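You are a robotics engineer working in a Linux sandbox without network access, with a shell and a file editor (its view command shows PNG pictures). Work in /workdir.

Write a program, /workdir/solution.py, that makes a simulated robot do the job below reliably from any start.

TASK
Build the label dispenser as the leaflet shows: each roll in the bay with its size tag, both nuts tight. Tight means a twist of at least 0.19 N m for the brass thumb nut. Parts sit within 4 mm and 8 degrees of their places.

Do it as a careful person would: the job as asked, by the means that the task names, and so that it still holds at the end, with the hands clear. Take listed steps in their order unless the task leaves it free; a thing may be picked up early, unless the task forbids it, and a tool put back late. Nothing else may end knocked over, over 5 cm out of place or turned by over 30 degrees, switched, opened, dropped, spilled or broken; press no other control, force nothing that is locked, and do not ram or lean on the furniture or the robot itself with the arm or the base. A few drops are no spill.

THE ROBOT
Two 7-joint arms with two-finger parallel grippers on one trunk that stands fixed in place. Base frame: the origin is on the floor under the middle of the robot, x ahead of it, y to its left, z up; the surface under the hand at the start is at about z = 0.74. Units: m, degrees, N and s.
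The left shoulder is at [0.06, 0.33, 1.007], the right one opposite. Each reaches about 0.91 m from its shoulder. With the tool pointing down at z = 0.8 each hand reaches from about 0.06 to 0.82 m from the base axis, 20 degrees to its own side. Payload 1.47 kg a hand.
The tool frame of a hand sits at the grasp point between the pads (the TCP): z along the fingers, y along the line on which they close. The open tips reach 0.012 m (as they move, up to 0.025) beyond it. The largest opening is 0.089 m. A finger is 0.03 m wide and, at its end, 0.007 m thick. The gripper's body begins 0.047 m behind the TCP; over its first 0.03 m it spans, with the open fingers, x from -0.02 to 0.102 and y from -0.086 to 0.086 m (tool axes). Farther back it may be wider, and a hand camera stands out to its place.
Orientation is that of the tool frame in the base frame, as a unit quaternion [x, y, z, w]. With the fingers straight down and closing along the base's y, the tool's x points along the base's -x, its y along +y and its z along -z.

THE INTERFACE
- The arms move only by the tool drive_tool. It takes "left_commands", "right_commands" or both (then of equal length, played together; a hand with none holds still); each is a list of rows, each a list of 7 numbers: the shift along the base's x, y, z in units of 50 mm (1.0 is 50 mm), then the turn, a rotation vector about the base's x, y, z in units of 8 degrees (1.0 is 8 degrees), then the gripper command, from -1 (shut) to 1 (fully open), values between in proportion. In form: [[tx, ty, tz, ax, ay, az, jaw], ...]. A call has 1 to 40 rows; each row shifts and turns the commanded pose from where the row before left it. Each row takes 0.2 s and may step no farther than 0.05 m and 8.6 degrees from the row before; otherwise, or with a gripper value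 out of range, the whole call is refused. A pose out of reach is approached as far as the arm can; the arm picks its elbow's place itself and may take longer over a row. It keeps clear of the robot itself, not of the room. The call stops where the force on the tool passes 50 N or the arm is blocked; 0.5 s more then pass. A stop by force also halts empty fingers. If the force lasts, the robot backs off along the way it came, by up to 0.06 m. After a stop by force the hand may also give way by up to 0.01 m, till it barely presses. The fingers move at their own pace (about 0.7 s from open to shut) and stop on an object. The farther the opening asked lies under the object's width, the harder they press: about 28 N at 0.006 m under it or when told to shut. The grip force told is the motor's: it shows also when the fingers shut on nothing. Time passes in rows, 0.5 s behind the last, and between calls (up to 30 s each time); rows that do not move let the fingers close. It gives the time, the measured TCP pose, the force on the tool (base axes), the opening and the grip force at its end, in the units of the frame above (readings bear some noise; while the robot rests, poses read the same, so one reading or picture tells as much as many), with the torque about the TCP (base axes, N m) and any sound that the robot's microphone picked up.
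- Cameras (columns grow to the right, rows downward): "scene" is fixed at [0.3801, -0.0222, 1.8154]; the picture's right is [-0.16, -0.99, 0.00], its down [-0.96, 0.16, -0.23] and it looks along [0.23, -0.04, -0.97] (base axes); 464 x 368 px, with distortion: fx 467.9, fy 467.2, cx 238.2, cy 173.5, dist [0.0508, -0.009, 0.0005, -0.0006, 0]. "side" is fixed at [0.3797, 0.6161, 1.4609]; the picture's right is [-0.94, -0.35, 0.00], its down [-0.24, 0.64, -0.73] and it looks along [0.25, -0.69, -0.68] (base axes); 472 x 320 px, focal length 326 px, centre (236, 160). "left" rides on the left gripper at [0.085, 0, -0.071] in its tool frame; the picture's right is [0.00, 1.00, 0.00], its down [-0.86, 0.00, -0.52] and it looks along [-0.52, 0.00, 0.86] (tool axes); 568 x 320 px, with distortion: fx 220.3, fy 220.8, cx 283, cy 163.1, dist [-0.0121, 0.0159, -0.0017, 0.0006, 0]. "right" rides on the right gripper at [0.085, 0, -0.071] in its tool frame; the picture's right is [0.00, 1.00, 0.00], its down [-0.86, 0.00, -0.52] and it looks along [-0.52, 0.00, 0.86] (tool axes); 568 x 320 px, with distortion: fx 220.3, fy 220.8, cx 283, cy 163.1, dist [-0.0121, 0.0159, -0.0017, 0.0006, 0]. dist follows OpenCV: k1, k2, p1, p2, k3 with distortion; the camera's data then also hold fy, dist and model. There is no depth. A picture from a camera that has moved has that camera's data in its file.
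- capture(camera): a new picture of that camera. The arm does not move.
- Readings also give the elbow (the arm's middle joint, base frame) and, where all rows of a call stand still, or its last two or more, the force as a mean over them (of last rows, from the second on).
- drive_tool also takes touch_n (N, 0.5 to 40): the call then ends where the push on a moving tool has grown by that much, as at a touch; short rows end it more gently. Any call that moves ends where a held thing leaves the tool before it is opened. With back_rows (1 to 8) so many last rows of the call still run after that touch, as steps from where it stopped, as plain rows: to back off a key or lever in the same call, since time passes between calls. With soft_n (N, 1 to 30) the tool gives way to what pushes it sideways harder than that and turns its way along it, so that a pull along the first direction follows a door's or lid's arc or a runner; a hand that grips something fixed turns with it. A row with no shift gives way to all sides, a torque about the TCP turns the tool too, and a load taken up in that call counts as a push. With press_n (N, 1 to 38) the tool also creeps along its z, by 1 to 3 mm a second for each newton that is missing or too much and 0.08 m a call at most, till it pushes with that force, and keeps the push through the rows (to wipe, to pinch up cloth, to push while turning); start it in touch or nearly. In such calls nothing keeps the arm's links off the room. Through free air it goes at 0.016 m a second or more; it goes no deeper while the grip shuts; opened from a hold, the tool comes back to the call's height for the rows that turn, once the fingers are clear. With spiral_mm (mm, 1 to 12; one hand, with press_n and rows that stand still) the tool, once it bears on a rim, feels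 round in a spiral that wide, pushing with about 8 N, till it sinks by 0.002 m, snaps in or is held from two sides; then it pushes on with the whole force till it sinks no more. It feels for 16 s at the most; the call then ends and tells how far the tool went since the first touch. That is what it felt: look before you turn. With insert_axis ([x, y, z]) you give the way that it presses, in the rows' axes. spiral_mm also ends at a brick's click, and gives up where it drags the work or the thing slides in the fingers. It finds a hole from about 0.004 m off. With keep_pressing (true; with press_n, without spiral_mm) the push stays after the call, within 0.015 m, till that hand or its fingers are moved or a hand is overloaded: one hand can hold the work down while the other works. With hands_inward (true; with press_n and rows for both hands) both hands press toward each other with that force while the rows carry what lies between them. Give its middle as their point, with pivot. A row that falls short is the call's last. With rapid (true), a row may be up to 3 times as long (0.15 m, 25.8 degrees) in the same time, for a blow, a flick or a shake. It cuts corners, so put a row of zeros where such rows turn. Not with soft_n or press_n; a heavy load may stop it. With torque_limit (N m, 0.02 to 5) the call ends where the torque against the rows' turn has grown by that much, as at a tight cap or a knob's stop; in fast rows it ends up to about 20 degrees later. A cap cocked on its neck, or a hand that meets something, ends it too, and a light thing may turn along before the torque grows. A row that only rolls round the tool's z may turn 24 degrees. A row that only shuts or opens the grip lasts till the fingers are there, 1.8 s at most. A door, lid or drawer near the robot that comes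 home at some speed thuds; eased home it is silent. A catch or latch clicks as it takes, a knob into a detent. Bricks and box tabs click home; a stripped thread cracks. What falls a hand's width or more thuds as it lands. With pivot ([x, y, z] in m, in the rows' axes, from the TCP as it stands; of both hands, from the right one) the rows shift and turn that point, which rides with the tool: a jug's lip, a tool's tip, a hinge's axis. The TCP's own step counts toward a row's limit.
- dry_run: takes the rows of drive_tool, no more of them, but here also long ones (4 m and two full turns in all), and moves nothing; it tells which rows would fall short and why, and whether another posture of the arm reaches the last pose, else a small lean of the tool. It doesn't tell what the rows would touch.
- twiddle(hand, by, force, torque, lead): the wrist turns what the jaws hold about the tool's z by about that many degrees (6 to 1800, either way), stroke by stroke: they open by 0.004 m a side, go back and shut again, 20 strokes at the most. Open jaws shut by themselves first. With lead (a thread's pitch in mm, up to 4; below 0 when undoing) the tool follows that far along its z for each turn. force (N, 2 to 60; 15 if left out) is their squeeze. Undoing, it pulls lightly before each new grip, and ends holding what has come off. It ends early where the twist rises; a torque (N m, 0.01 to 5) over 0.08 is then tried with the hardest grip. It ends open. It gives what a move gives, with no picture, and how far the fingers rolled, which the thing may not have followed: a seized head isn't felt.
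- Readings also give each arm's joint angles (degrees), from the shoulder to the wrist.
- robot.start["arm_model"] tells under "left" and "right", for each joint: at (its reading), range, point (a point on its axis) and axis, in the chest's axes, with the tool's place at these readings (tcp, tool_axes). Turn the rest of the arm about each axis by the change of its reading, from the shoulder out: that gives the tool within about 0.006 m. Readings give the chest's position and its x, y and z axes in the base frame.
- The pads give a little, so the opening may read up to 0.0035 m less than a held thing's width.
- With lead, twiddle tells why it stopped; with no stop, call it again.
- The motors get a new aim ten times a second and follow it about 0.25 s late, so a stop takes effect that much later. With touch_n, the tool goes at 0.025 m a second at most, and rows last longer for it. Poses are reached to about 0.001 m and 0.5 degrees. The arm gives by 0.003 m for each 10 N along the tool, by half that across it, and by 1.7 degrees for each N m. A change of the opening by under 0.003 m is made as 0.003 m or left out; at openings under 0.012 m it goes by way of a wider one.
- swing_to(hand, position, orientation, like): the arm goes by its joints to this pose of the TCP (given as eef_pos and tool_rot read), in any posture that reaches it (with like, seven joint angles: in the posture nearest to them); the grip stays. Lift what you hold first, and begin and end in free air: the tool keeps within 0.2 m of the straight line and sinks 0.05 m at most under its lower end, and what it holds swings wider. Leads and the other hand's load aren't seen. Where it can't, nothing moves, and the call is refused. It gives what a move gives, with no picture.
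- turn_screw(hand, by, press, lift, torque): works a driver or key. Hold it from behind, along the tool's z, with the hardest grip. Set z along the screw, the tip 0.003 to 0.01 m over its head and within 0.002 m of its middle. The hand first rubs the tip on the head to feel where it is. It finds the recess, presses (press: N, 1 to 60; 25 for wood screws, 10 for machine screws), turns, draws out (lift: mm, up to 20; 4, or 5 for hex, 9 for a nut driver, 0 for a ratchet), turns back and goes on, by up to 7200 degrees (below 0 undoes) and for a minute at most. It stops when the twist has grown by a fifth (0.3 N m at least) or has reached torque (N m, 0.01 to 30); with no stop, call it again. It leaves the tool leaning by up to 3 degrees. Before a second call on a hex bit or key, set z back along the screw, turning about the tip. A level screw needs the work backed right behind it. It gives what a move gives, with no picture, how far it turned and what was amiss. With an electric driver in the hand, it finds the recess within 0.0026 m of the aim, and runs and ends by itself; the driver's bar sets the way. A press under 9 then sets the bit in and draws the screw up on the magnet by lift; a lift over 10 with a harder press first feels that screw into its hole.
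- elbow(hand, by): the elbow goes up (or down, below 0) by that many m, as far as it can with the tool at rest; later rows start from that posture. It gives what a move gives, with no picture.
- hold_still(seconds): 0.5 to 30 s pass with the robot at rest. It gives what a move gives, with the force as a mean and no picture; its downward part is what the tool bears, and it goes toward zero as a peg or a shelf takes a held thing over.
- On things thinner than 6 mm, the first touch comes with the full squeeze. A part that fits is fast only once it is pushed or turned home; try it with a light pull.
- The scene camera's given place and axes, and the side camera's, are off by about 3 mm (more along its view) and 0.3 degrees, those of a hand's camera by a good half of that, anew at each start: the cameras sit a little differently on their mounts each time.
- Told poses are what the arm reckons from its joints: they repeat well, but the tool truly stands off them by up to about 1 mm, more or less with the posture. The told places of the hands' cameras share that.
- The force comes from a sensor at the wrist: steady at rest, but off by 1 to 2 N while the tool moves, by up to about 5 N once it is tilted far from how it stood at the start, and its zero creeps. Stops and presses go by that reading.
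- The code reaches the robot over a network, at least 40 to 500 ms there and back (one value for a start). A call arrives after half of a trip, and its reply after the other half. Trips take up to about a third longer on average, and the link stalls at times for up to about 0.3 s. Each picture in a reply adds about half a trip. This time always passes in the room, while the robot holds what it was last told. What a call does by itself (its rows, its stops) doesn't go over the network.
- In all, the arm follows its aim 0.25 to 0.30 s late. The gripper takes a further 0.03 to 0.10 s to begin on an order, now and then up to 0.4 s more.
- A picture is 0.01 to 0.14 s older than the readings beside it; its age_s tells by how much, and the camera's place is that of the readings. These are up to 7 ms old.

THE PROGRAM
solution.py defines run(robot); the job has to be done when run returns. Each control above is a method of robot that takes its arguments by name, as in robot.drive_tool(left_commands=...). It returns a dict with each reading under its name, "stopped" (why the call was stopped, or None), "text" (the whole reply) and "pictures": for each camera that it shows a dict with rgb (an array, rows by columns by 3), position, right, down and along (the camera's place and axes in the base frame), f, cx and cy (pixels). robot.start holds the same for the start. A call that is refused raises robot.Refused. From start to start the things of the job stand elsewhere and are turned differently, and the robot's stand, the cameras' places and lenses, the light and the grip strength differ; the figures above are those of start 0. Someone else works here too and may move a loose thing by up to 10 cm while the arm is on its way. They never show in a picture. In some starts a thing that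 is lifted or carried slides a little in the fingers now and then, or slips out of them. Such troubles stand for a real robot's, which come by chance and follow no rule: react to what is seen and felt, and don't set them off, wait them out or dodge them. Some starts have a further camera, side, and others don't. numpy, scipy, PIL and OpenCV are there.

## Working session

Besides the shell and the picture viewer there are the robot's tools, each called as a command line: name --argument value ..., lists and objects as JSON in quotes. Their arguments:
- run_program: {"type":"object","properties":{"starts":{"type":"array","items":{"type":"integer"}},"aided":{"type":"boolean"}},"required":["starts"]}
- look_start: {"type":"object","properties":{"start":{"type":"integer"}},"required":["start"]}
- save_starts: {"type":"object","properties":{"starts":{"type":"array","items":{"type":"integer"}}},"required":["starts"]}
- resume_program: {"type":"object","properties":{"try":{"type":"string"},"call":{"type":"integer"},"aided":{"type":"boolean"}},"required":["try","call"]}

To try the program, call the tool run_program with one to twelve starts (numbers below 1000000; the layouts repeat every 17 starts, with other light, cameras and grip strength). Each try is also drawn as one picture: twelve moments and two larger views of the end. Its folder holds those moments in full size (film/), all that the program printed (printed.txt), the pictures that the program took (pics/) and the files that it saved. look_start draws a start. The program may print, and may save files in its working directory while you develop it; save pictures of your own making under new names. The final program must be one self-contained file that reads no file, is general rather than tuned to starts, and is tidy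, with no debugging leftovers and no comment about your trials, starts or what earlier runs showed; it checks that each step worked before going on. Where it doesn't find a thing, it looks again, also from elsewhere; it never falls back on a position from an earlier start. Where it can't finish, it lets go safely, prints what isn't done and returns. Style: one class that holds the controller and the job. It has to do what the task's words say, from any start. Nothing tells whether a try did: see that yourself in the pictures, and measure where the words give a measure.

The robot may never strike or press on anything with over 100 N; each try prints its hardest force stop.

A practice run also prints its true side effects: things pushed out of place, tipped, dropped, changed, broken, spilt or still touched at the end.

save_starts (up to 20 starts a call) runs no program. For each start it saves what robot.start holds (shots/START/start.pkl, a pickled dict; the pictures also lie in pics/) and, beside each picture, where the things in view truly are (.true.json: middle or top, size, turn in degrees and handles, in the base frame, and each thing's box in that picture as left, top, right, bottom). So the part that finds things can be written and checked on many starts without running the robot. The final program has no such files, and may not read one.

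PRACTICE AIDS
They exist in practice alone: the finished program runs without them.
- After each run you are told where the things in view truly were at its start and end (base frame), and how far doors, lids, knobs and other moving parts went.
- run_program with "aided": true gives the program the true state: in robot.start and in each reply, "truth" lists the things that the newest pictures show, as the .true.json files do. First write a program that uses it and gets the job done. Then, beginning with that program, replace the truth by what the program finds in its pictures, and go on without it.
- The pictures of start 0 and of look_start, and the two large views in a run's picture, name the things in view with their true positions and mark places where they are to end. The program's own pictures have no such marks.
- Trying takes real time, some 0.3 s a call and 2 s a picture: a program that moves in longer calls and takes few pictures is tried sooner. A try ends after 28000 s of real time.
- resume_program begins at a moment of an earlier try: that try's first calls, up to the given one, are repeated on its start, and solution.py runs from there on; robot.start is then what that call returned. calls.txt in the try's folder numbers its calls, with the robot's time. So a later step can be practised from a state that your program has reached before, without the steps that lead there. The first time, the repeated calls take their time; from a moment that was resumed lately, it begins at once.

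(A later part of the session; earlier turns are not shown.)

```bash
cd /workdir && ls && wc -l src/*.py && cat build.sh && grep -n "slid(" src/*.py
```

```text
__pycache__
build.sh
col.pkl
dd
dev.py
dropdata.py
e1.py
ed.py
fit1.pkl
fit2.pkl
geo.py
lib0.py
mkresume.py
o1
o2
pfit.py
pics
runs
sheet.py
shots
sol_019.py
solution.py
src
src_bak020
src_bak024
start0
t1.py
t10.py
t11.py
t12.py
t13.py
t14.py
t2.py
t20.py
t21.py
t22.py
t23.py
t23f.py
t24.py
t25.py
t26.py
t27.py
t28.py
t29.py
t3.py
t30.py
t31.py
t32.py
t33.py
t34.py
t35.py
t36.py
t37.py
t38.py
t39.py
t4.py
t40.py
t41.py
t42.py
t43.py
t44.py
t45.py
t46.py
t47.py
t48.py
t49.py
t5.py
t50.py
t51.py
t52.py
t53.py
t54.py
t55.py
t56.py
t57.py
t58.py
t59.py
t6.py
t60.py
t61.py
t62.py
t63.py
t64.py
t65.py
t66.py
t67.py
t68.py
t69.py
t7.py
t8.py
t9.py
up.py
v
x_drop.py
x_off.py
x_probe.py
x_touch.py
   207 src/a_geom.py
    52 src/b_arm.py
   187 src/c_vision.py
   212 src/d_parts.py
   262 src/e_search.py
    62 src/f_ground.py
   249 src/g_motion.py
   276 src/h_look.py
   239 src/i_plan.py
   324 src/j_act.py
   130 src/k_job.py
     4 src/x_job.py
   102 src/z_dev.py
  2306 total
#!/bin/bash
cd /workdir; if [ "$1" = final ]; then cat src/[a-y]_*.py > solution.py; else cat src/[a-z]_*.py > solution.py; fi; python -m py_compile solution.py && wc -l solution.py
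src/e_search.py:232:def slid(kind, views, T, known, reach):
src/h_look.py:227:                start = slid(kind, views, refine(kind, views, start, known, spread, frame, ((2, 1.5, 1),)).pose, known, slide)
src/j_act.py:234:                fit = refine(kind, views, slid(kind, views, fit.pose, known, 3 * shift * MM), known, spread, frame)
src/j_act.py:248:            best = refine(kind, views, slid(kind, views, best.pose, known, .012), known, spread, frame, ((1, .8, .7),))
```

```bash
cd /workdir && cat src/j_act.py
```

```text
    # ------------------------------------------------------------ finding a part again

    def outline(self, part):
        corners = part.kind.model.corners
        return apply(part.pose, corners[spread_out(corners, 8)])

    def close_views(self, part, count=2, earlier=()):
        """Pictures of a part from several sides."""
        hand, views = self.nearer_hand(part.pose[:3, 3]), []
        for _ in range(count):
            views.append(self.look_at(hand, self.outline(part), .135 + .5 * part.kind.model.radius, hiding=self.shapes([part]),
                                      earlier=[view.pose[:3, 3] for view in (*earlier, *views)]))
        return views

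    def fit_closely(self, part, views):
        """Fits a part near its noted pose. One that is too small to tell from afar is tried in all ways to lie."""
        kind, guesses = part.kind, [part.pose]
        if kind.round and kind.model.radius < .02:
            place = self.fit_loose(part, views, part.pose).pose[:3, 3]
            guesses += [pose(place)] + [pose(place, turn(Z, yaw) @ kind.rests[1]) for yaw in range(0, 180, 20)]
        return max((self.fit_loose(part, views, T) for T in guesses), key=lambda fit: fit.quality)

    def note_place(self, part, views):
        """Notes that a part has been seen. If it stands where its like was noted, that one is now the one to look for."""
        if part.seen is None or outline_gap(part.kind, part.pose, part.seen) > .008:
            for twin in self.neighbours(part, part.pose[:3, 3], .04):
                if twin.kind.name == part.kind.name and outline_gap(part.kind, part.pose, twin.pose) < .015:
                    twin.pose = twin.seen = part.seen
            self.map_table(views)
        part.seen = part.pose

    def locate(self, part):
        """Looks closely at a part. If it is not where it was last seen, searches round that place and then the whole table."""
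        views, near = [], None
        for attempt in range(6):
            if part.pose is not None:
                aim, close = part.pose, self.close_views(part, earlier=views[-2:])
                near = near or (np.r_[aim[:2, 3], self.table + .02], (.17, .17))
                views, fit = views[-6:] + close, self.fit_closely(part, close)
                if not beyond_doubt(fit) or part.seen is None or outline_gap(part.kind, fit.pose, part.seen) > .008:
                    found = self.search(part, close, (aim[:3, 3], (.17, .17)))
                    fit = found if found and found.quality > fit.quality - .1 * (not convincing(fit)) else fit
                    if part.kind.lettered:
                        fit = self.fit_loose(part, close, letter_up(part.kind, views, fit.pose, self.shapes([part])))
                if convincing(fit):
                    part.pose = fit.pose
                    if np.linalg.norm(gap(aim, fit.pose)[:3]) > .03:
                        continue
                    if beyond_doubt(fit) or attempt > 2:
                        self.note_place(part, close)
                        return close
            if near and attempt in (0, 1, 3):
                area, views = near, views[-6:] + self.scan([near], .27, 3, views)
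            else:
                area = self.work_area()[0], (.3, .65)
                views = self.scan(self.table_areas() + [(apply(self.base.pose, .02 * Z), (.1, .15))], .24, 2, views)
            fit = self.search(part, views, area)
            part.pose = fit.pose if fit else None
        raise Setback('the %s is nowhere to be seen' % part.kind.name)

    def review(self, part, views):
        """Makes sure that the loose parts round a part are still where they were."""
        for other in self.neighbours(part, part.pose[:3, 3], .1):
            fit = self.fit_loose(other, views, other.pose)
            if fit.seen > .9 and (not convincing(fit) or np.linalg.norm(gap(other.pose, fit.pose)[:3]) > .005):
                self.locate(other)

    # ------------------------------------------------------------ taking and leaving

    def feel(self, hand, target, force=4.5):
        """Goes straight to a pose by feel. Tells how far short of it the hand has touched something."""
        way = (target - self.tool(hand))[:3, 3]
        last = shifted(target, -.006 * unit(way))
        if np.linalg.norm(way) < .009 or not self.drive(hand, last, step=.0035, wait=0, touch_n=force):
            self.drive(hand, target, step=.0015, wait=0, touch_n=force)
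        return (target - self.tool(hand))[:3, 3] @ unit(way)

    def feel_round(self, hand, target):
        """Lets a held part that bears on a rim feel for its way down. Tells how far short of a pose it ends."""
        self.drive(hand, wait=2, press_n=8, spiral_mm=3, insert_axis=[0, 0, -1])
        way = (target - self.tool(hand))[:3, 3]
        return -way[2] if np.linalg.norm(way[:2]) < 3.5 * MM else np.inf

    def come_down(self, hand, target):
        """Goes exactly over a pose, then down to it by feel."""
        self.glide(hand, shifted(target, (self.tool(hand) - target)[2, 3] * Z), exact=True)
        return self.feel(hand, target)

    def rise(self, hand, height):
        """Draws a hand straight up, gently at first."""
        stopped = self.drive(hand, shifted(self.tool(hand), height * Z), step=.005, wait=0, touch_n=14)
        if stopped:
            raise Setback(stopped)

    def gripping(self, hand, width):
        return max(width - 5, 1.2) < self.opening(hand) < width + 2.5

    def check_hold(self, hand):
        part = self.held[hand]
        if not self.gripping(hand, part.width):
            raise Setback('the %s has slipped out of the fingers' % part.kind.name)

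    def sight(self, part, take, views):
        """Corrects a stance by a last look from the hand that waits near the part. Gives the tool pose to go to."""
        kind, view = part.kind, self.look(take.hand)
        fit = self.fit(part, views + [view], part.pose, loose_spread(kind))
        known = self.shapes([part]) + self.fixed_shapes()
        last = judge(kind, [view], fit.pose, known)
        if last.seen > .15 and last.quality < .15 or outline_gap(kind, fit.pose, part.pose) > .012:
            raise Setback('the %s has been moved' % kind.name)
        own = [dulled(view) if kind.glossy else view]
        across = (take.pose @ take.grip)[:3, 1]
        spread = [.4 * MM, .4 * MM, .4 * MM * abs(across[2]) + 1e-6] + [1e-6] * 3
        T = refine(kind, own, fit.pose, known, spread, reaches=((1.5, 1.2, 1, .8),)).pose
        T = shifted(fit.pose, across * np.clip(across @ (T - fit.pose)[:3, 3], -2 * MM, 2 * MM))
        take.pose = nearest_twin(kind, settled(kind, T), take.pose)
        return take.pose @ take.grip

    def clasp(self, part, take):
        """Shuts the fingers on a part, which from then on counts as held by them."""
        hand, hold = take.hand, inverse(take.grip)
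        hold[[0, 2], 3] = (inverse(self.tool(hand)) @ take.pose)[[0, 2], 3]
        self.drive(hand, opening=0)
        if not self.gripping(hand, take.width):
            self.failed.append(self.tool(hand))
            self.drive(hand, opening=take.opening)
            raise Setback('the fingers miss the %s' % part.kind.name)
        self.held = {hand: part, OTHER[hand]: None}
        part.hold, part.width = hold, take.width

    def pick(self, part, take, views):
        """Takes a part. Where the fingertips must come close to what it lies on, they feel for that first."""
        hand, back = take.hand, pose(-take.back * Z)
        self.travel(hand, take.pose @ take.grip @ back, down=False)
        self.drive(hand, opening=take.opening, wait=2)
        target = self.sight(part, take, views)
        short = self.come_down(hand, target @ back)
        if take.back and short < 2.5 * MM:
            short = self.feel(hand, target)
        if short < 2.5 * MM and headroom(self.ground(1, [part]), target[None], hand_model(take.width).fingers)[0] < 2 * MM:
            growth = max(fingertip(take.width) - fingertip(take.opening), 0) * MM
            if short < .5 * MM:
                self.feel(hand, target @ pose((growth + 2 * MM) * Z), 3)
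            self.drive(hand, self.tool(hand) @ pose(-(growth + .3 * MM) * Z), step=.002)
            short = (target - self.tool(hand))[:3, 3] @ target[:3, 2]
        if short > 2.5 * MM:
            self.failed.append(target)
            raise Setback('the fingers touch something on the way to the %s' % part.kind.name)
        self.clasp(part, take)
        self.rise(hand, .03)
        self.check_hold(hand)

    def pass_over(self, move):
        """Gives a held part to the other hand, in the air."""
        part, giver, hand = move.part, move.take.hand, move.leave.hand
        twin = inverse(move.meeting[0]) @ move.meeting[1]
        take = Record(**{**vars(move.leave), 'opening': max(move.leave.width + 12, 15)})

        def tool(back):
            return part.pose @ twin @ take.grip @ pose(-back * Z)

        self.travel(giver, move.meeting[0] @ move.take.grip)
        self.check_hold(giver)
        self.travel(hand, tool(STANDOFF))
        self.drive(hand, opening=take.opening, wait=2)
        try:
            for back in (.08, .04):
                self.glide(hand, tool(back))
                self.measure_hold(giver, HANDS)
                if not hands_clear(inverse(part.hold), part.width, twin @ take.grip, take.width, 0):
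                    raise Setback('the %s has slid in the fingers' % part.kind.name)
            take.pose = part.pose @ twin
            target = self.sight(part, take, self.steady_views([giver]))
            self.glide(hand, target @ pose(-.03 * Z), exact=True)
            if self.feel(hand, target, 3) > 2.5 * MM:
                raise Setback('the fingers touch something on the way to the %s' % part.kind.name)
            self.clasp(part, take)
            self.drive(giver, opening=min(move.take.width + 12, WIDEST), wait=2)
        finally:
            empty = giver if self.held[hand] else hand
            self.drive(empty, self.tool(empty) @ pose(-.12 * Z), step=.015)
        self.check_hold(hand)

    def drag(self, part):
        """Slides a part that no hand can get at into the open, with shut fingers pressed on it."""
        hand, tool, shift, spare = self.plan_drag(part)
        self.travel(hand, tool, down=False)
        self.drive(hand, opening=0)
        self.come_down(hand, shifted(tool, -.006 * Z))
        strokes = [(shift + spare, 16), (-spare, 6)] if spare.any() else [(shift, 16)]
        rows = [[0] * 6 + [-1]] * 4 + [[*(way / count / .05).tolist(), 0, 0, 0, -1] for way, count in strokes for _ in range(count)]
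        self.note(self.robot.drive_tool(**{hand + '_commands': rows}, press_n=12 if spare.any() else 5, soft_n=10))
        self.rise(hand, .04)
        part.pose = shifted(part.pose, shift)
        self.map_table(self.locate(part))

    def watch(self, hand):
        """Takes the free hand to where it sees the side of what a hand holds, or the nearer end of a long part.

        Tells which cameras see it now."""
        part, other = self.held[hand], OTHER[hand]
        points = self.outline(part)
        towards = points[:, 1] * np.sign(self.arms[other].points[0, 1])
        hiding = self.shapes() + [(self.hand(hand).whole, self.tool(hand), 0)]
        try:
            self.turn_to(other, points[towards > towards.max() - .12], .17, hiding=hiding, facing=self.tool(hand)[:3, 1])
        except Setback:
            return [hand]
        return HANDS

    def steady_views(self, cameras):
        """Pictures whose places are corrected by the base."""
        views = [self.look(camera) for camera in cameras]
        parts = [(p.kind.model, p.pose, 1.5 * MM) for p in self.parts if p.pose is not None]
        for view in views:
            anchor(view, self.base, parts)
        return views

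    def measure_hold(self, hand, cameras):
        """Finds how a part really sits in the fingers. Tells how far that is from what was thought."""
        self.check_hold(hand)
        part, tool, views = self.held[hand], self.tool(hand), self.steady_views(cameras)
        kind, frame = part.kind, tool[:3, :3]
        known = self.shapes() + self.fixed_shapes()
        views = [dulled(view) for view in views] if kind.glossy or kind.name == 'red strip' else views
        rock = .2 if part.width == kind.width else 2  # a part that is held by its edges can sit askew
        spread = np.array([1.5 * MM, .7 * MM, 1.5 * MM, rock * DEG, 1.5 * DEG, .2 * DEG])

        def better(best, T, shift, swing):
            T = shaken(kind, views, T, known, [shift * MM, 0, shift * MM, 0, swing * DEG, 0], self.rng, frame)
            fit = refine(kind, views, T, known, spread, frame)
            if kind.model.radius > .1:
                fit = refine(kind, views, slid(kind, views, fit.pose, known, 3 * shift * MM), known, spread, frame)
            return fit if fit.edges > best.edges + .04 / np.clip(fit.seen, .1, 1) and fit.colour > best.colour - .05 else best

        best = refine(kind, views, part.pose, known, spread * (1 if len(views) > 1 else .2), frame, ((2, 1.5, 1.2), (1, .8, .7)))
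        for shift, swing in ((2, 2), (5, 5), (8, 14)):
            best = better(best, part.pose, shift, swing)
        if best.edges < .65 or best.colour < .5:
            wide = np.array([.02, 0, .02, 0, min(40 * DEG, .03 / kind.model.radius), 0])
            guesses = scattered(part.pose[None], wide, 4000, self.rng, frame)
            for T in best_poses(kind, views, [open_pixels(view, []) for view in views], guesses, wide / 5, self.rng, 3, frame):
                best = better(best, T, 3, 3)
        if best.edges < .35:
            return 0
        if kind.name.endswith('strip'):  # its long edges don't tell where it is lengthwise
            best = refine(kind, views, slid(kind, views, best.pose, known, .012), known, spread, frame, ((1, .8, .7),))
        error = gap(part.pose, best.pose)
        pitch = error[3:] @ frame[:, 1]
        if abs(pitch) * kind.model.radius < MM:
            error[3:] -= pitch * frame[:, 1]
        part.pose = nudged(part.pose, error)
        part.hold = inverse(tool) @ part.pose
        return np.linalg.norm(error[:3]) + np.linalg.norm(error[3:]) * kind.model.radius

    def let_go(self, hand, opening):
        part = self.held[hand]
        self.held[hand] = part.hold = None
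        self.drive(hand, opening=opening, wait=2)

    def set_down(self, hand, stance):
        """Lowers a held part till it rests, and leaves it there."""
        part = self.held[hand]
        self.travel(hand, stance.pose @ inverse(part.hold), down=False)
        self.check_hold(hand)
        self.feel(hand, shifted(stance.pose, -.012 * Z) @ inverse(part.hold), 3.5)
        self.let_go(hand, stance.opening)
        self.rise(hand, .03)

    def insert(self, hand, stance):
        """Lowers a held part into its seat and leaves it there. Tells which cameras see it."""
        part, goal = self.held[hand], stance.pose

        def tool(height):
            return shifted(goal, height * Z) @ inverse(part.hold)

        hover = part.kind.entry + .005
        self.travel(hand, tool(hover), down=False)
        self.check_hold(hand)
        if self.feel(hand, tool(hover + .004)) > 2 * MM:
            self.rise(hand, .02)
        cameras = self.watch(hand)
        for attempt in range(5):
            for _ in range(3):
                change = self.measure_hold(hand, cameras)
                model = self.hand(hand)
                if headroom(self.ground(0), tool(0)[None], np.vstack([model.fingers, model.body]))[0] < -2.5 * MM:
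                    raise Setback('the %s has slid too far in the fingers' % part.kind.name)
                self.glide(hand, tool(max(hover, part.pose[2, 3] - goal[2, 3])), exact=True, step=.01)
                if change < 2 * MM:
                    break
            enough = np.clip(part.kind.entry / 2, 4 * MM, (4 + 3 * attempt) * MM)
            self.glide(hand, tool(hover), exact=True, step=.01)
            if self.feel(hand, tool(-1.5 * MM), 8 + attempt) < enough or attempt and self.feel_round(hand, tool(-1.5 * MM)) < enough:
                self.let_go(hand, stance.opening)
                self.rise(hand, .04)
                return cameras
            self.check_hold(hand)
            self.rise(hand, goal[2, 3] + hover + .006 - part.pose[2, 3])
        raise Setback('the %s does not go into its seat' % part.kind.name)

    def carry(self, move, views):
        """Makes a planned move. A part that won't go where it should is put back where it came from."""
        try:
            self.pick(move.part, move.take, views)
            if move.meeting:
                self.pass_over(move)
            return (self.set_down if move.aside else self.insert)(move.leave.hand, move.leave)
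        except Setback:
            if self.held[move.take.hand] and self.gripping(move.take.hand, move.part.width):
                self.set_down(move.take.hand, move.take)
            raise

    def recover(self):
        """Opens the hands after a setback, low down if one still holds something, and draws them clear."""
        for hand, part in self.held.items():
            if part:
                if self.gripping(hand, part.width):
                    self.feel(hand, shifted(self.tool(hand), -.3 * Z))
                self.let_go(hand, min(max(part.width + 12, 20), WIDEST))
                part.pose = shifted(part.pose, (self.table + .025 - part.pose[2, 3]) * Z)
            if not self.in_free_air(hand, self.tool(hand)[None])[0]:
                self.drive(hand, shifted(self.tool(hand), .05 * Z), step=.01)
```

```bash
cd /workdir && cat src/i_plan.py src/k_job.py src/x_job.py
```

```text
    # ------------------------------------------------------------ planning

    def seat(self, part):
        """Where a part is to end up."""
        return self.base.pose @ part.seat

    def release_pose(self, part):
        """Where a part is let go to get into its seat."""
        return shifted(self.seat(part), part.kind.drop * Z)

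    def stances(self, hand, part, T, grips, tilt, but=(), slanting=False):
        """The tool poses in which a hand that comes straight down can take or leave a part at T.

        Each has its grip, the opening to use, the joint angles and a cost. With slanting, the hand may also
        come down behind the pose, by the distance back, and go on along its fingers."""
        kind = part.kind
        tools = ((settled(kind, T) @ kind.symmetries)[:, None] @ grips.poses).reshape(-1, 4, 4)
        slant, lean = (np.arccos(np.clip(value, -1, 1)) / DEG for value in (-tools[:, 2, 2], np.hypot(*tools[:, :2, 1].T)))
        index = np.flatnonzero((slant < tilt) & (lean < (60 if slanting else 32)))
        tools, grip = tools[index], index % len(grips.poses)
        own = np.zeros(MAP_SIZE, np.float32)
        stamp(own, kind.model, T)
        cost, (opening, back) = np.full(len(tools), np.inf), np.zeros((2, len(tools)))
        for (play, margin, least, toll), width, behind in product(FITS, np.unique(grips.widths[grip]), (0, .025)[:1 + slanting]):
            wide = int(np.clip(width + 2 * play, 13, WIDEST))
            left = np.flatnonzero(np.isinf(cost) & (grips.widths[grip] == width))
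            ground, opened, ready = self.ground(margin, [part, *but]), hand_model(wide), tools @ pose(-behind * Z)
            tests = [(ground, tools, opened.fingers, least), (ground, tools, hand_model(width).fingers, least),
                     (own, ready, hand_model(wide - 3).fingers, 1), (own, ready, opened.body, 1),
                     (self.ground(margin + 2, [part, *but]), tools, opened.body, 1)]
            tests += [(ground, ready, np.vstack([opened.fingers, opened.body]), 1)] * bool(behind)
            for heights, poses, points, room in tests:
                left = left[headroom(heights, poses[left], points) > room * MM]
            if behind:
                left = left[[slides_on(kind.model, inverse(T) @ tool, wide - 3) for tool in tools[left]]]
            cost[left], opening[left], back[left] = toll + 20 * behind, wide, behind
        cost += grips.costs[grip] / 2 + (slant[index] / 40) ** 2 + (lean[index] / (40 if slanting else 20)) ** 2
        for bad in self.failed:
            cost += 2 * ((np.linalg.norm(tools[:, :2, 3] - bad[:2, 3], axis=1) < .012) & (tools[:, 2, 3] > bad[2, 3] - .06) &
                         (np.abs(tools[:, :3, 1] @ bad[:3, 1]) > .9))
        keep = np.flatnonzero(np.isfinite(cost))
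        for k in keep if slanting else ():
            tips = apply(tools[k], hand_model(int(opening[k])).tips)
            cost[k] += 6 * np.mean(self.rough[cells(tips)] * (tips[:, 2] < self.table + .016))
        joints = np.zeros((len(tools), 7))
        for lift in (.12, 0):
            if len(keep):
                joints[keep], reached = postures(self.arms[hand], [shifted(tool, lift * Z) for tool in tools[keep]])
                keep = keep[reached & (ball_gap(arm_balls(self.arms[hand], joints[keep]), self.parked[OTHER[hand]]) > .025)]
        cost += .6 * np.linalg.norm(T[:3, 3] - self.arms[hand].points[0]) - .3 + np.abs(joints[:, 6]) / 900
        cost += np.maximum(60 - joints[:, 3], 0) / 40 + np.maximum(20 - joints[:, 5], 0) / 20
        cost += 20 * np.maximum(.22 - (tools @ pose(-.25 * Z))[:, 0, 3], 0)  # the wrist is cramped near the robot's stand
        return [Record(hand=hand, number=grip[k], grip=grips.poses[grip[k]], width=grips.widths[grip[k]], cost=cost[k],
                       pose=tools[k] @ inverse(grips.poses[grip[k]]), opening=opening[k], back=back[k], joints=joints[k])
                for k in keep[cost[keep].argsort()]]

    def plan(self, part, start, goal, but=(), memo=None, fallen=False):
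        """The best way for one hand to take a part from one pose to another, if there is one."""
        memo = {} if memo is None else memo

        def stances(hand, T, tilt, slanting):
            key = hand, T.tobytes(), tilt, slanting, fallen
            if key not in memo:
                memo[key] = self.stances(hand, part, T, part.kind.grips[fallen], tilt, but, slanting)
            return memo[key]

        best, onto_stud = None, part.kind.threaded and np.allclose(goal, self.release_pose(part))
        for tilt, enough in ((18, 1.6 + 3 * fallen), (38, 2.6 + 3 * fallen), (66, np.inf)):
            for hand in HANDS:
                takes, leaves = stances(hand, start, tilt, fallen), {}
                for leave in stances(hand, goal, tilt, False) if takes else ():
                    leaves.setdefault(leave.number, []).append(leave)
                for take in takes:
                    for leave in leaves.get(take.number, ()):
                        cost = take.cost + leave.cost + np.abs(take.joints - leave.joints).sum() / 600
                        cost += 5 * (onto_stud and leave.grip[2, 2] > -.9)  # a nut that is held askew is apt to tip off
                        if not best or cost < best.cost:
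                            best = Record(part=part, take=take, leave=leave, cost=cost, meeting=None, aside=False)
            if best and best.cost < enough:
                break
        return best

    def meeting(self, take, grip):
        """A pose in free air in which a part that one hand has taken can be gripped by the other."""
        a, b = take.grip[:3, 2], grip[:3, 2]
        down, across = -Z, -Y * np.sign(self.arms[take.hand].points[0, 1])
        R = np.c_[down, across, np.cross(down, across)] @ np.c_[unit(a + b), unit(a - b), unit(np.cross(b, a))].T
        choices = np.array(list(product((.34, .42), (.15, .22), (0, 25, -25, 50, -50), (0, 20, -20), (0, 15, -15))))
        poses = np.array([pose([x, 0, self.table + height], turn(Z, yaw) @ turn(Y, lean) @ turn(X, roll) @ R)
                          for x, height, yaw, lean, roll in choices])
        cost, links = np.abs(choices) @ [0, 10, .01, .02, .03], []
        for hand, tools in ((take.hand, poses @ take.grip), (OTHER[take.hand], poses @ grip)):
            arm = self.arms[hand]
            joints, reached = postures(arm, tools)
            far, reached_far = postures(arm, tools @ pose(-STANDOFF * Z))
            cost[~(reached & reached_far & self.in_free_air(hand, tools, .02)) | (np.abs(far - joints).max(1) > 60)] = np.inf
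            cost += np.abs(joints[:, 6]) / 300 + np.maximum(25 - np.abs(joints[:, 5]), 0) / 10
            links.append(arm_balls(arm, joints)[:, len(HAND_BALLS) - 2:])
        for k in cost.argsort():
            if np.isfinite(cost[k]) and ball_gap(links[0][k:k + 1], links[1][k])[0] > .02:
                return poses[k]

    def plan_passing(self, part, start, goal):
        """The best way for one hand to take a part and pass it to the other, which leaves it at the goal."""
        kind, options = part.kind, []
        for hand in HANDS:
            takes = self.stances(hand, part, start, kind.grips[1], 66, slanting=True)[:60]
            leaves = self.stances(OTHER[hand], part, goal, kind.grips[1], 38)[:60] if takes else ()
            for take, leave, twin in product(takes, leaves, kind.symmetries):
                opposed = take.grip[:3, 2] @ twin[:3, :3] @ leave.grip[:3, 2]
                if -.6 < opposed < .55:
                    options.append((take.cost + leave.cost + abs(opposed) + 2, take, leave, twin))
        for cost, take, leave, twin in sorted(options, key=lambda option: option[0])[:3000]:
            if hands_clear(take.grip, take.width, twin @ leave.grip, leave.width):
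                meeting = self.meeting(take, twin @ leave.grip)
                if meeting is not None:
                    return Record(part=part, take=take, leave=leave, cost=cost, meeting=(meeting, meeting @ twin), aside=False)

    def clear_spots(self, part, near):
        """A few bare, level places beside the base and well away from all parts, the nearest first."""
        ground = self.ground(0, [part])[2::4, 2::4]
        level = cv2.morphologyEx(ground, cv2.MORPH_GRADIENT, np.ones((2, 2))) < MM
        room, apart = (4 * MM * cv2.distanceTransform(np.uint8(free), cv2.DIST_L2, 3)
                       for free in (level & (cv2.medianBlur(self.bare, 3) > 0), ground < self.table + .01))
        size = part.kind.model.radius
        i, j = np.nonzero((room > .45 * size + .008) & (apart > size + .012))
        spots = np.c_[(np.c_[i, j] * 4 + 2 + MAP_CORNER) * MM, ground[i, j]]
        cost = np.linalg.norm(spots - near, axis=1) - 2 * np.minimum(apart[i, j], size + .05) - 3 * np.minimum(room[i, j], .035)
        cost[apply(inverse(self.base.pose), spots)[:, 0] > .09] = np.inf
        found = []
        while len(found) < 6 and np.isfinite(cost).any():
            found.append(spots[cost.argmin()])
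            cost[np.linalg.norm(spots - found[-1], axis=1) < .07] = np.inf
        return found

    def plan_aside(self, part, near, fallen=False):
        """The best way to set a part down at a clear spot from which it can go on to its seat."""
        kind, best, memo = part.kind, None, {}
        if kind.round:
            rests = kind.rests[:1] + [turn(Z, yaw) @ R for R in kind.rests[:2] for yaw in range(0, 360, 90) if abs(R[2, 2]) < .5]
        else:
            rests = [turn(Z, yaw) @ R for R in kind.rests[1:2] for yaw in range(0, 360, 90)]
        for k, spot in enumerate(self.clear_spots(part, near)[:6 - 3 * fallen]):
            for rest in rests:
                R = self.base.pose[:3, :3] @ rest
                goal = pose(spot + (kind.drop * kind.threaded - (kind.model.corners @ R[2]).min()) * Z, R)
                first = self.plan(part, part.pose, goal, memo=memo, fallen=fallen)
                if first and (not best or first.cost < best.total - 1):
                    second = (self.plan(part, goal, self.release_pose(part), memo=memo) if kind.round else
                              self.plan_passing(part, goal, self.release_pose(part)))
                    if second and (not best or first.cost + second.cost < best.total):
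                        best, first.total, first.aside = first, first.cost + second.cost, True
            if best and (best.total < 3 + 2 * k or fallen):
                break
        return best

    def neighbours(self, part, position, within):
        """The other loose parts near a place, the nearest first."""
        def distance(other):
            return depth(other.kind.model, apply(inverse(other.pose), [position]))[0]

        return sorted((p for p in self.lying([part]) if not p.done and distance(p) < within), key=distance)

    def make_room(self, roll, place):
        """The move that takes a roll further from a place."""
        return self.plan_aside(roll, roll.pose[:3, 3] + .15 * unit(roll.pose[:3, 3] - place))

    def next_move(self, part):
        """What to do about a part: take it to its seat, take a roll out of its way, or set it down elsewhere."""
        kind, goal, place = part.kind, self.release_pose(part), part.pose[:3, 3]
        move = self.plan(part, part.pose, goal)
        cost = move.cost if move else np.inf
        rolls = [other for spot in (place, goal[:3, 3]) for other in self.neighbours(part, spot, .1) if other.kind.name.endswith('roll')]
        for roll in rolls if cost > 2.6 else ():
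            freed = self.plan(part, part.pose, goal, [roll])
            aside = freed and freed.cost < cost - 1.4 and self.make_room(roll, place)
            if aside:
                return aside
        if cost > 4:
            moves = [move, self.plan(part, part.pose, goal, fallen=True), not kind.round and self.plan_passing(part, part.pose, goal)]
            move = min(filter(None, moves), key=lambda move: move.cost, default=None)
            cost = move.cost if move else np.inf
        for fallen in (False, True):
            aside = cost > (9 if fallen else 4) and (fallen or kind.round) and self.plan_aside(part, (place + goal[:3, 3]) / 2, fallen)
            if aside and aside.total + 1 < cost:
                return aside
        for roll in () if move else rolls:
            move = move or self.make_room(roll, place)
        return move

    def plan_drag(self, part):
        """A stroke that takes a part to where there is more room round it: the hand, its pose on the part and the shift.

        Last comes how much further it goes, and back again, to push a tray away from it."""
        model, T, hand = part.kind.model, part.pose, self.nearer_hand(part.pose[:3, 3])
        points, top = apply(T, model.points[::2]), apply(T, model.skin[model.normals @ T[2, :3] > .6])
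        top = top[np.linalg.norm(top - T[:3, 3], axis=1).argsort()]
        spots = top[[0, *spread_out(top[:len(top) * 2 // 3 + 1], 6)]] if len(top) else top
        others = self.fixed_shapes() + [shape for shape in self.shapes([part])
                                        if np.linalg.norm(shape[1][:3, 3] - T[:3, 3]) < shape[0].radius + model.radius + .08]
        boards = self.boards + self.table

        def room(shift):
            return np.min([depth(other, apply(inverse(P), points + shift + 1.5 * MM * Z)) for other, P, _ in others], 0)

        def crowding(shift):
            spot, low = cells(points + shift), points[:, 2].min() + 2 * MM
            return np.mean((self.ground(12, [part])[spot] > low) + 2. * (fixed[spot] > low) + rough[spot])

        fixed = np.zeros(MAP_SIZE, np.float32)
        for other, P, _ in others:
            stamp(fixed, other, P)
        fixed, tight, rough, fingers = widened(fixed, 14), widened(fixed, 2), widened(self.rough, 12), hand_model(0)
        strokes = []
        for length, a in product((.008, .015, .03, .06), range(0, 360, 30)):
            shift = self.base.pose[:3, :3] @ turn(Z, a) @ X * length
            pushes = (boards[cells(points + shift)] > points[:, 2] + 3 * MM).mean() > .1
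            spare = pushes * .016 * unit(shift)
            path = np.linspace(0, 1, 6)[1:, None] * (shift + spare)
            if (length < .02 or not pushes) and min(room(step).min() for step in path) > min(room(0).min(), 0) - MM:
                cost = crowding(shift) + 3 * max(self.rough[cells(points + step)].mean() for step in path) + 3 * length
                grips = () if pushes else self.stances(hand, part, shifted(T, shift), part.kind.grips[1], 10, slanting=True)
                cost += min([4] + [grip.cost for grip in grips]) + .5 * self.rng.random()
                strokes.append((cost, shift, spare, () if pushes else path))
        for _, shift, spare, path in sorted(strokes, key=lambda stroke: stroke[0]):
            for spot in spots:
                tools = np.array([pose(spot + fingertip(0) * MM * Z, downward(yaw + gap(np.eye(4), self.base.pose)[5] / DEG))
                                  for yaw in range(0, 360, 30)])
                for step in (0 * shift, *path):
                    moved = np.array([shifted(tool, step) for tool in tools]).reshape(-1, 4, 4)
                    tools = tools[headroom(tight, moved, np.vstack([fingers.fingers, fingers.body])) > 0]
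                tools = tools[headroom(boards, tools, fingers.fingers) > -MM] if spot[2] > self.table + .009 else tools
                if len(tools):
                    joints, reached = postures(self.arms[hand], tools)
                    along = np.abs(tools[:, :3, 0] @ T[:3, :3] @ part.kind.length)
                    if reached.any():
                        return hand, tools[(np.abs(joints[:, 6]) / 900 - along + 9 * ~reached).argmin()], shift, spare
        raise Setback('no hand can get at the %s' % part.kind.name)

    # ------------------------------------------------------------ the job

    def persist(self, step, *arguments, tries=12):
        """Does a step, starting it afresh after each setback."""
        for attempt in range(tries):
            try:
                return step(*arguments)
            except (Setback, self.robot.Refused) as reason:
                print('Setback: %s.' % reason)
                self.recover()
                if attempt == tries - 1:
                    raise Setback(str(reason)) from reason
                if self.lying() and (attempt or 'force' in str(reason)):
                    self.follow_base()

    def sits(self, part, views, place):
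        """Whether the pictures show a part in its place. Notes its pose if they show it at all."""
        kind = part.kind
        place = nearest_twin(kind, place, part.pose)
        spread = np.array([MM] * 3 + [min(4 * DEG, 1.5 * MM / kind.model.radius)] * 3)
        fit = refine(kind, [dulled(view) if kind.glossy else view for view in views], place,
                     self.shapes([part]) + self.fixed_shapes(), spread / 2, reaches=((1.5, 1.2, 1), (.8, .7)))
        fit = max(fit, self.fit(part, views, place, spread), key=lambda other: other.edges + .06 * (other is fit))
        if not convincing(fit):
            return False
        part.pose = fit.pose
        error = gap(nearest_twin(kind, place, fit.pose), fit.pose)
        if kind.model.radius > .1:  # a slender part's turn about itself hardly shows
            error[3:] = np.cross(error[3:], place[:3, :3] @ kind.length)
        return np.linalg.norm(error[:3]) < 3.2 * MM and np.linalg.norm(error[3:]) < min(6 * DEG, 5 * MM / kind.model.radius)

    def place(self, part):
        """Gets a part into its seat, in as many moves as that takes."""
        goal = shifted(self.seat(part), part.kind.drop * part.kind.threaded * Z)
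        for _ in range(7):
            views = self.locate(part)
            error = gap(nearest_twin(part.kind, goal, part.pose), part.pose)
            if np.linalg.norm(error[:3]) < .01 and np.linalg.norm(error[3:]) < 1 and self.sits(part, views, goal):
                return
            self.review(part, views)
            move = self.next_move(part)
            missed = sum(np.linalg.norm((bad - part.pose)[:3, 3]) < .045 for bad in self.failed)
            low = apply(part.pose, part.kind.model.corners)[:, 2].max() < self.table + .016
            if not move or (move.cost > 9 or low and missed > 1) and self.rng.random() < .5:
                self.drag(part)
                continue
            cameras = self.carry(move, views if move.part is part else self.locate(move.part))
            if not move.aside and self.sits(part, self.steady_views(cameras), goal):
                return
        raise Setback('the %s does not stay in its seat' % part.kind.name)

    def tighten(self, nut):
        """Runs a nut down its stud and tries its twist."""
        seat, width = self.seat(nut), nut.kind.width
        hand = self.nearer_hand(seat[:3, 3])
        centre = np.r_[seat[:2, 3], np.clip(nut.pose[2, 3], seat[2, 3], seat[2, 3] + nut.kind.drop)]
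        tools = np.array([pose(centre + (fingertip(width) - 1) * MM * Z, self.base.pose[:3, :3] @ downward(yaw))
                          for yaw in range(0, 360, 15)])
        self.clear_sweep(nut, tools)
        self.park(OTHER[hand])
        joints, reached = postures(self.arms[hand], tools[::12])
        start = tools[::12][(np.abs(joints[:, 6]) + 999 * ~reached).argmin()]
        self.travel(hand, start, down=False)
        self.drive(hand, opening=width + 12, wait=2)
        if self.come_down(hand, start) > 2.5 * MM:
            raise Setback('the fingers touch something on the way to the nut')
        for _ in range(8):
            reply = self.note(self.robot.twiddle(hand=hand, by=720, force=15, torque=TWIST, lead=PITCH))
            sunk = min((start - self.tool(hand))[2, 3], centre[2] - seat[2, 3])
            self.unwind(hand, start[:3, 3] - sunk * Z)
            if 'twist' in (reply['stopped'] or ''):
                break
        self.drive(hand, opening=0)
        rows = [[0, 0, 0, 0, 0, -1 / 8, -1]] * 25
        tight = self.gripping(hand, width) and 'torque' in (self.note(self.robot.drive_tool(
            **{hand + '_commands': rows}, torque_limit=.85 * TWIST))['stopped'] or '')
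        self.drive(hand, opening=width + 12, wait=2)
        self.rise(hand, .04)
        nut.pose = seat
        if not self.sits(nut, self.close_views(nut), seat):
            self.locate(nut)
            raise Setback('the nut is not down on the strips')
        if not tight:
            raise Setback('the nut is not tight yet')

    def clear_sweep(self, nut, tools):
        """Takes rolls away that the hand would meet as it turns through some poses."""
        model = hand_model(nut.kind.width + 14)
        for other in self.neighbours(nut, tools[0, :3, 3], .11):
            ground = np.zeros(MAP_SIZE, np.float32)
            stamp(ground, other.kind.model, other.pose)
            if headroom(widened(ground, 5), tools, np.vstack([model.fingers, model.body])).min() < .012:
                views = self.locate(other)
                move = self.make_room(other, tools[0, :3, 3])
                if move:
                    self.carry(move, views)
                    self.locate(other)

    def build(self):
        """Puts in what is still missing, in the leaflet's order."""
        for part in self.parts:
            if not part.done:
                self.persist(self.place, part)
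                if part.kind.threaded:
                    self.persist(self.tighten, part, tries=4)
                part.pose[2, 3], part.done = self.seat(part)[2, 3], True

    def inspect(self):
        """Looks once more at the tags and rolls, which nothing holds down."""
        views = self.scan([(apply(self.base.pose, [-.02, y, .04]), (.08, .07)) for y in (-.07, .07)], .22, 3)
        for part in self.parts:
            if part.kind.name.endswith(('tag', 'roll')):
                part.done = self.sits(part, views, self.seat(part))

    def work(self):
        try:
            self.persist(self.survey, tries=3)
            self.build()
            self.inspect()
            self.build()
        except Setback:
            pass
        for hand in HANDS:
            try:
                self.persist(self.park, hand, tries=2)
            except Setback:
                print('The %s hand could not be taken aside.' % hand)
        left = [part.kind.name for part in self.parts if not part.done]
        print('Not done: %s.' % ', '.join(left) if left else 'The dispenser is built.')


def run(robot):
    Assembler(robot).work()
```

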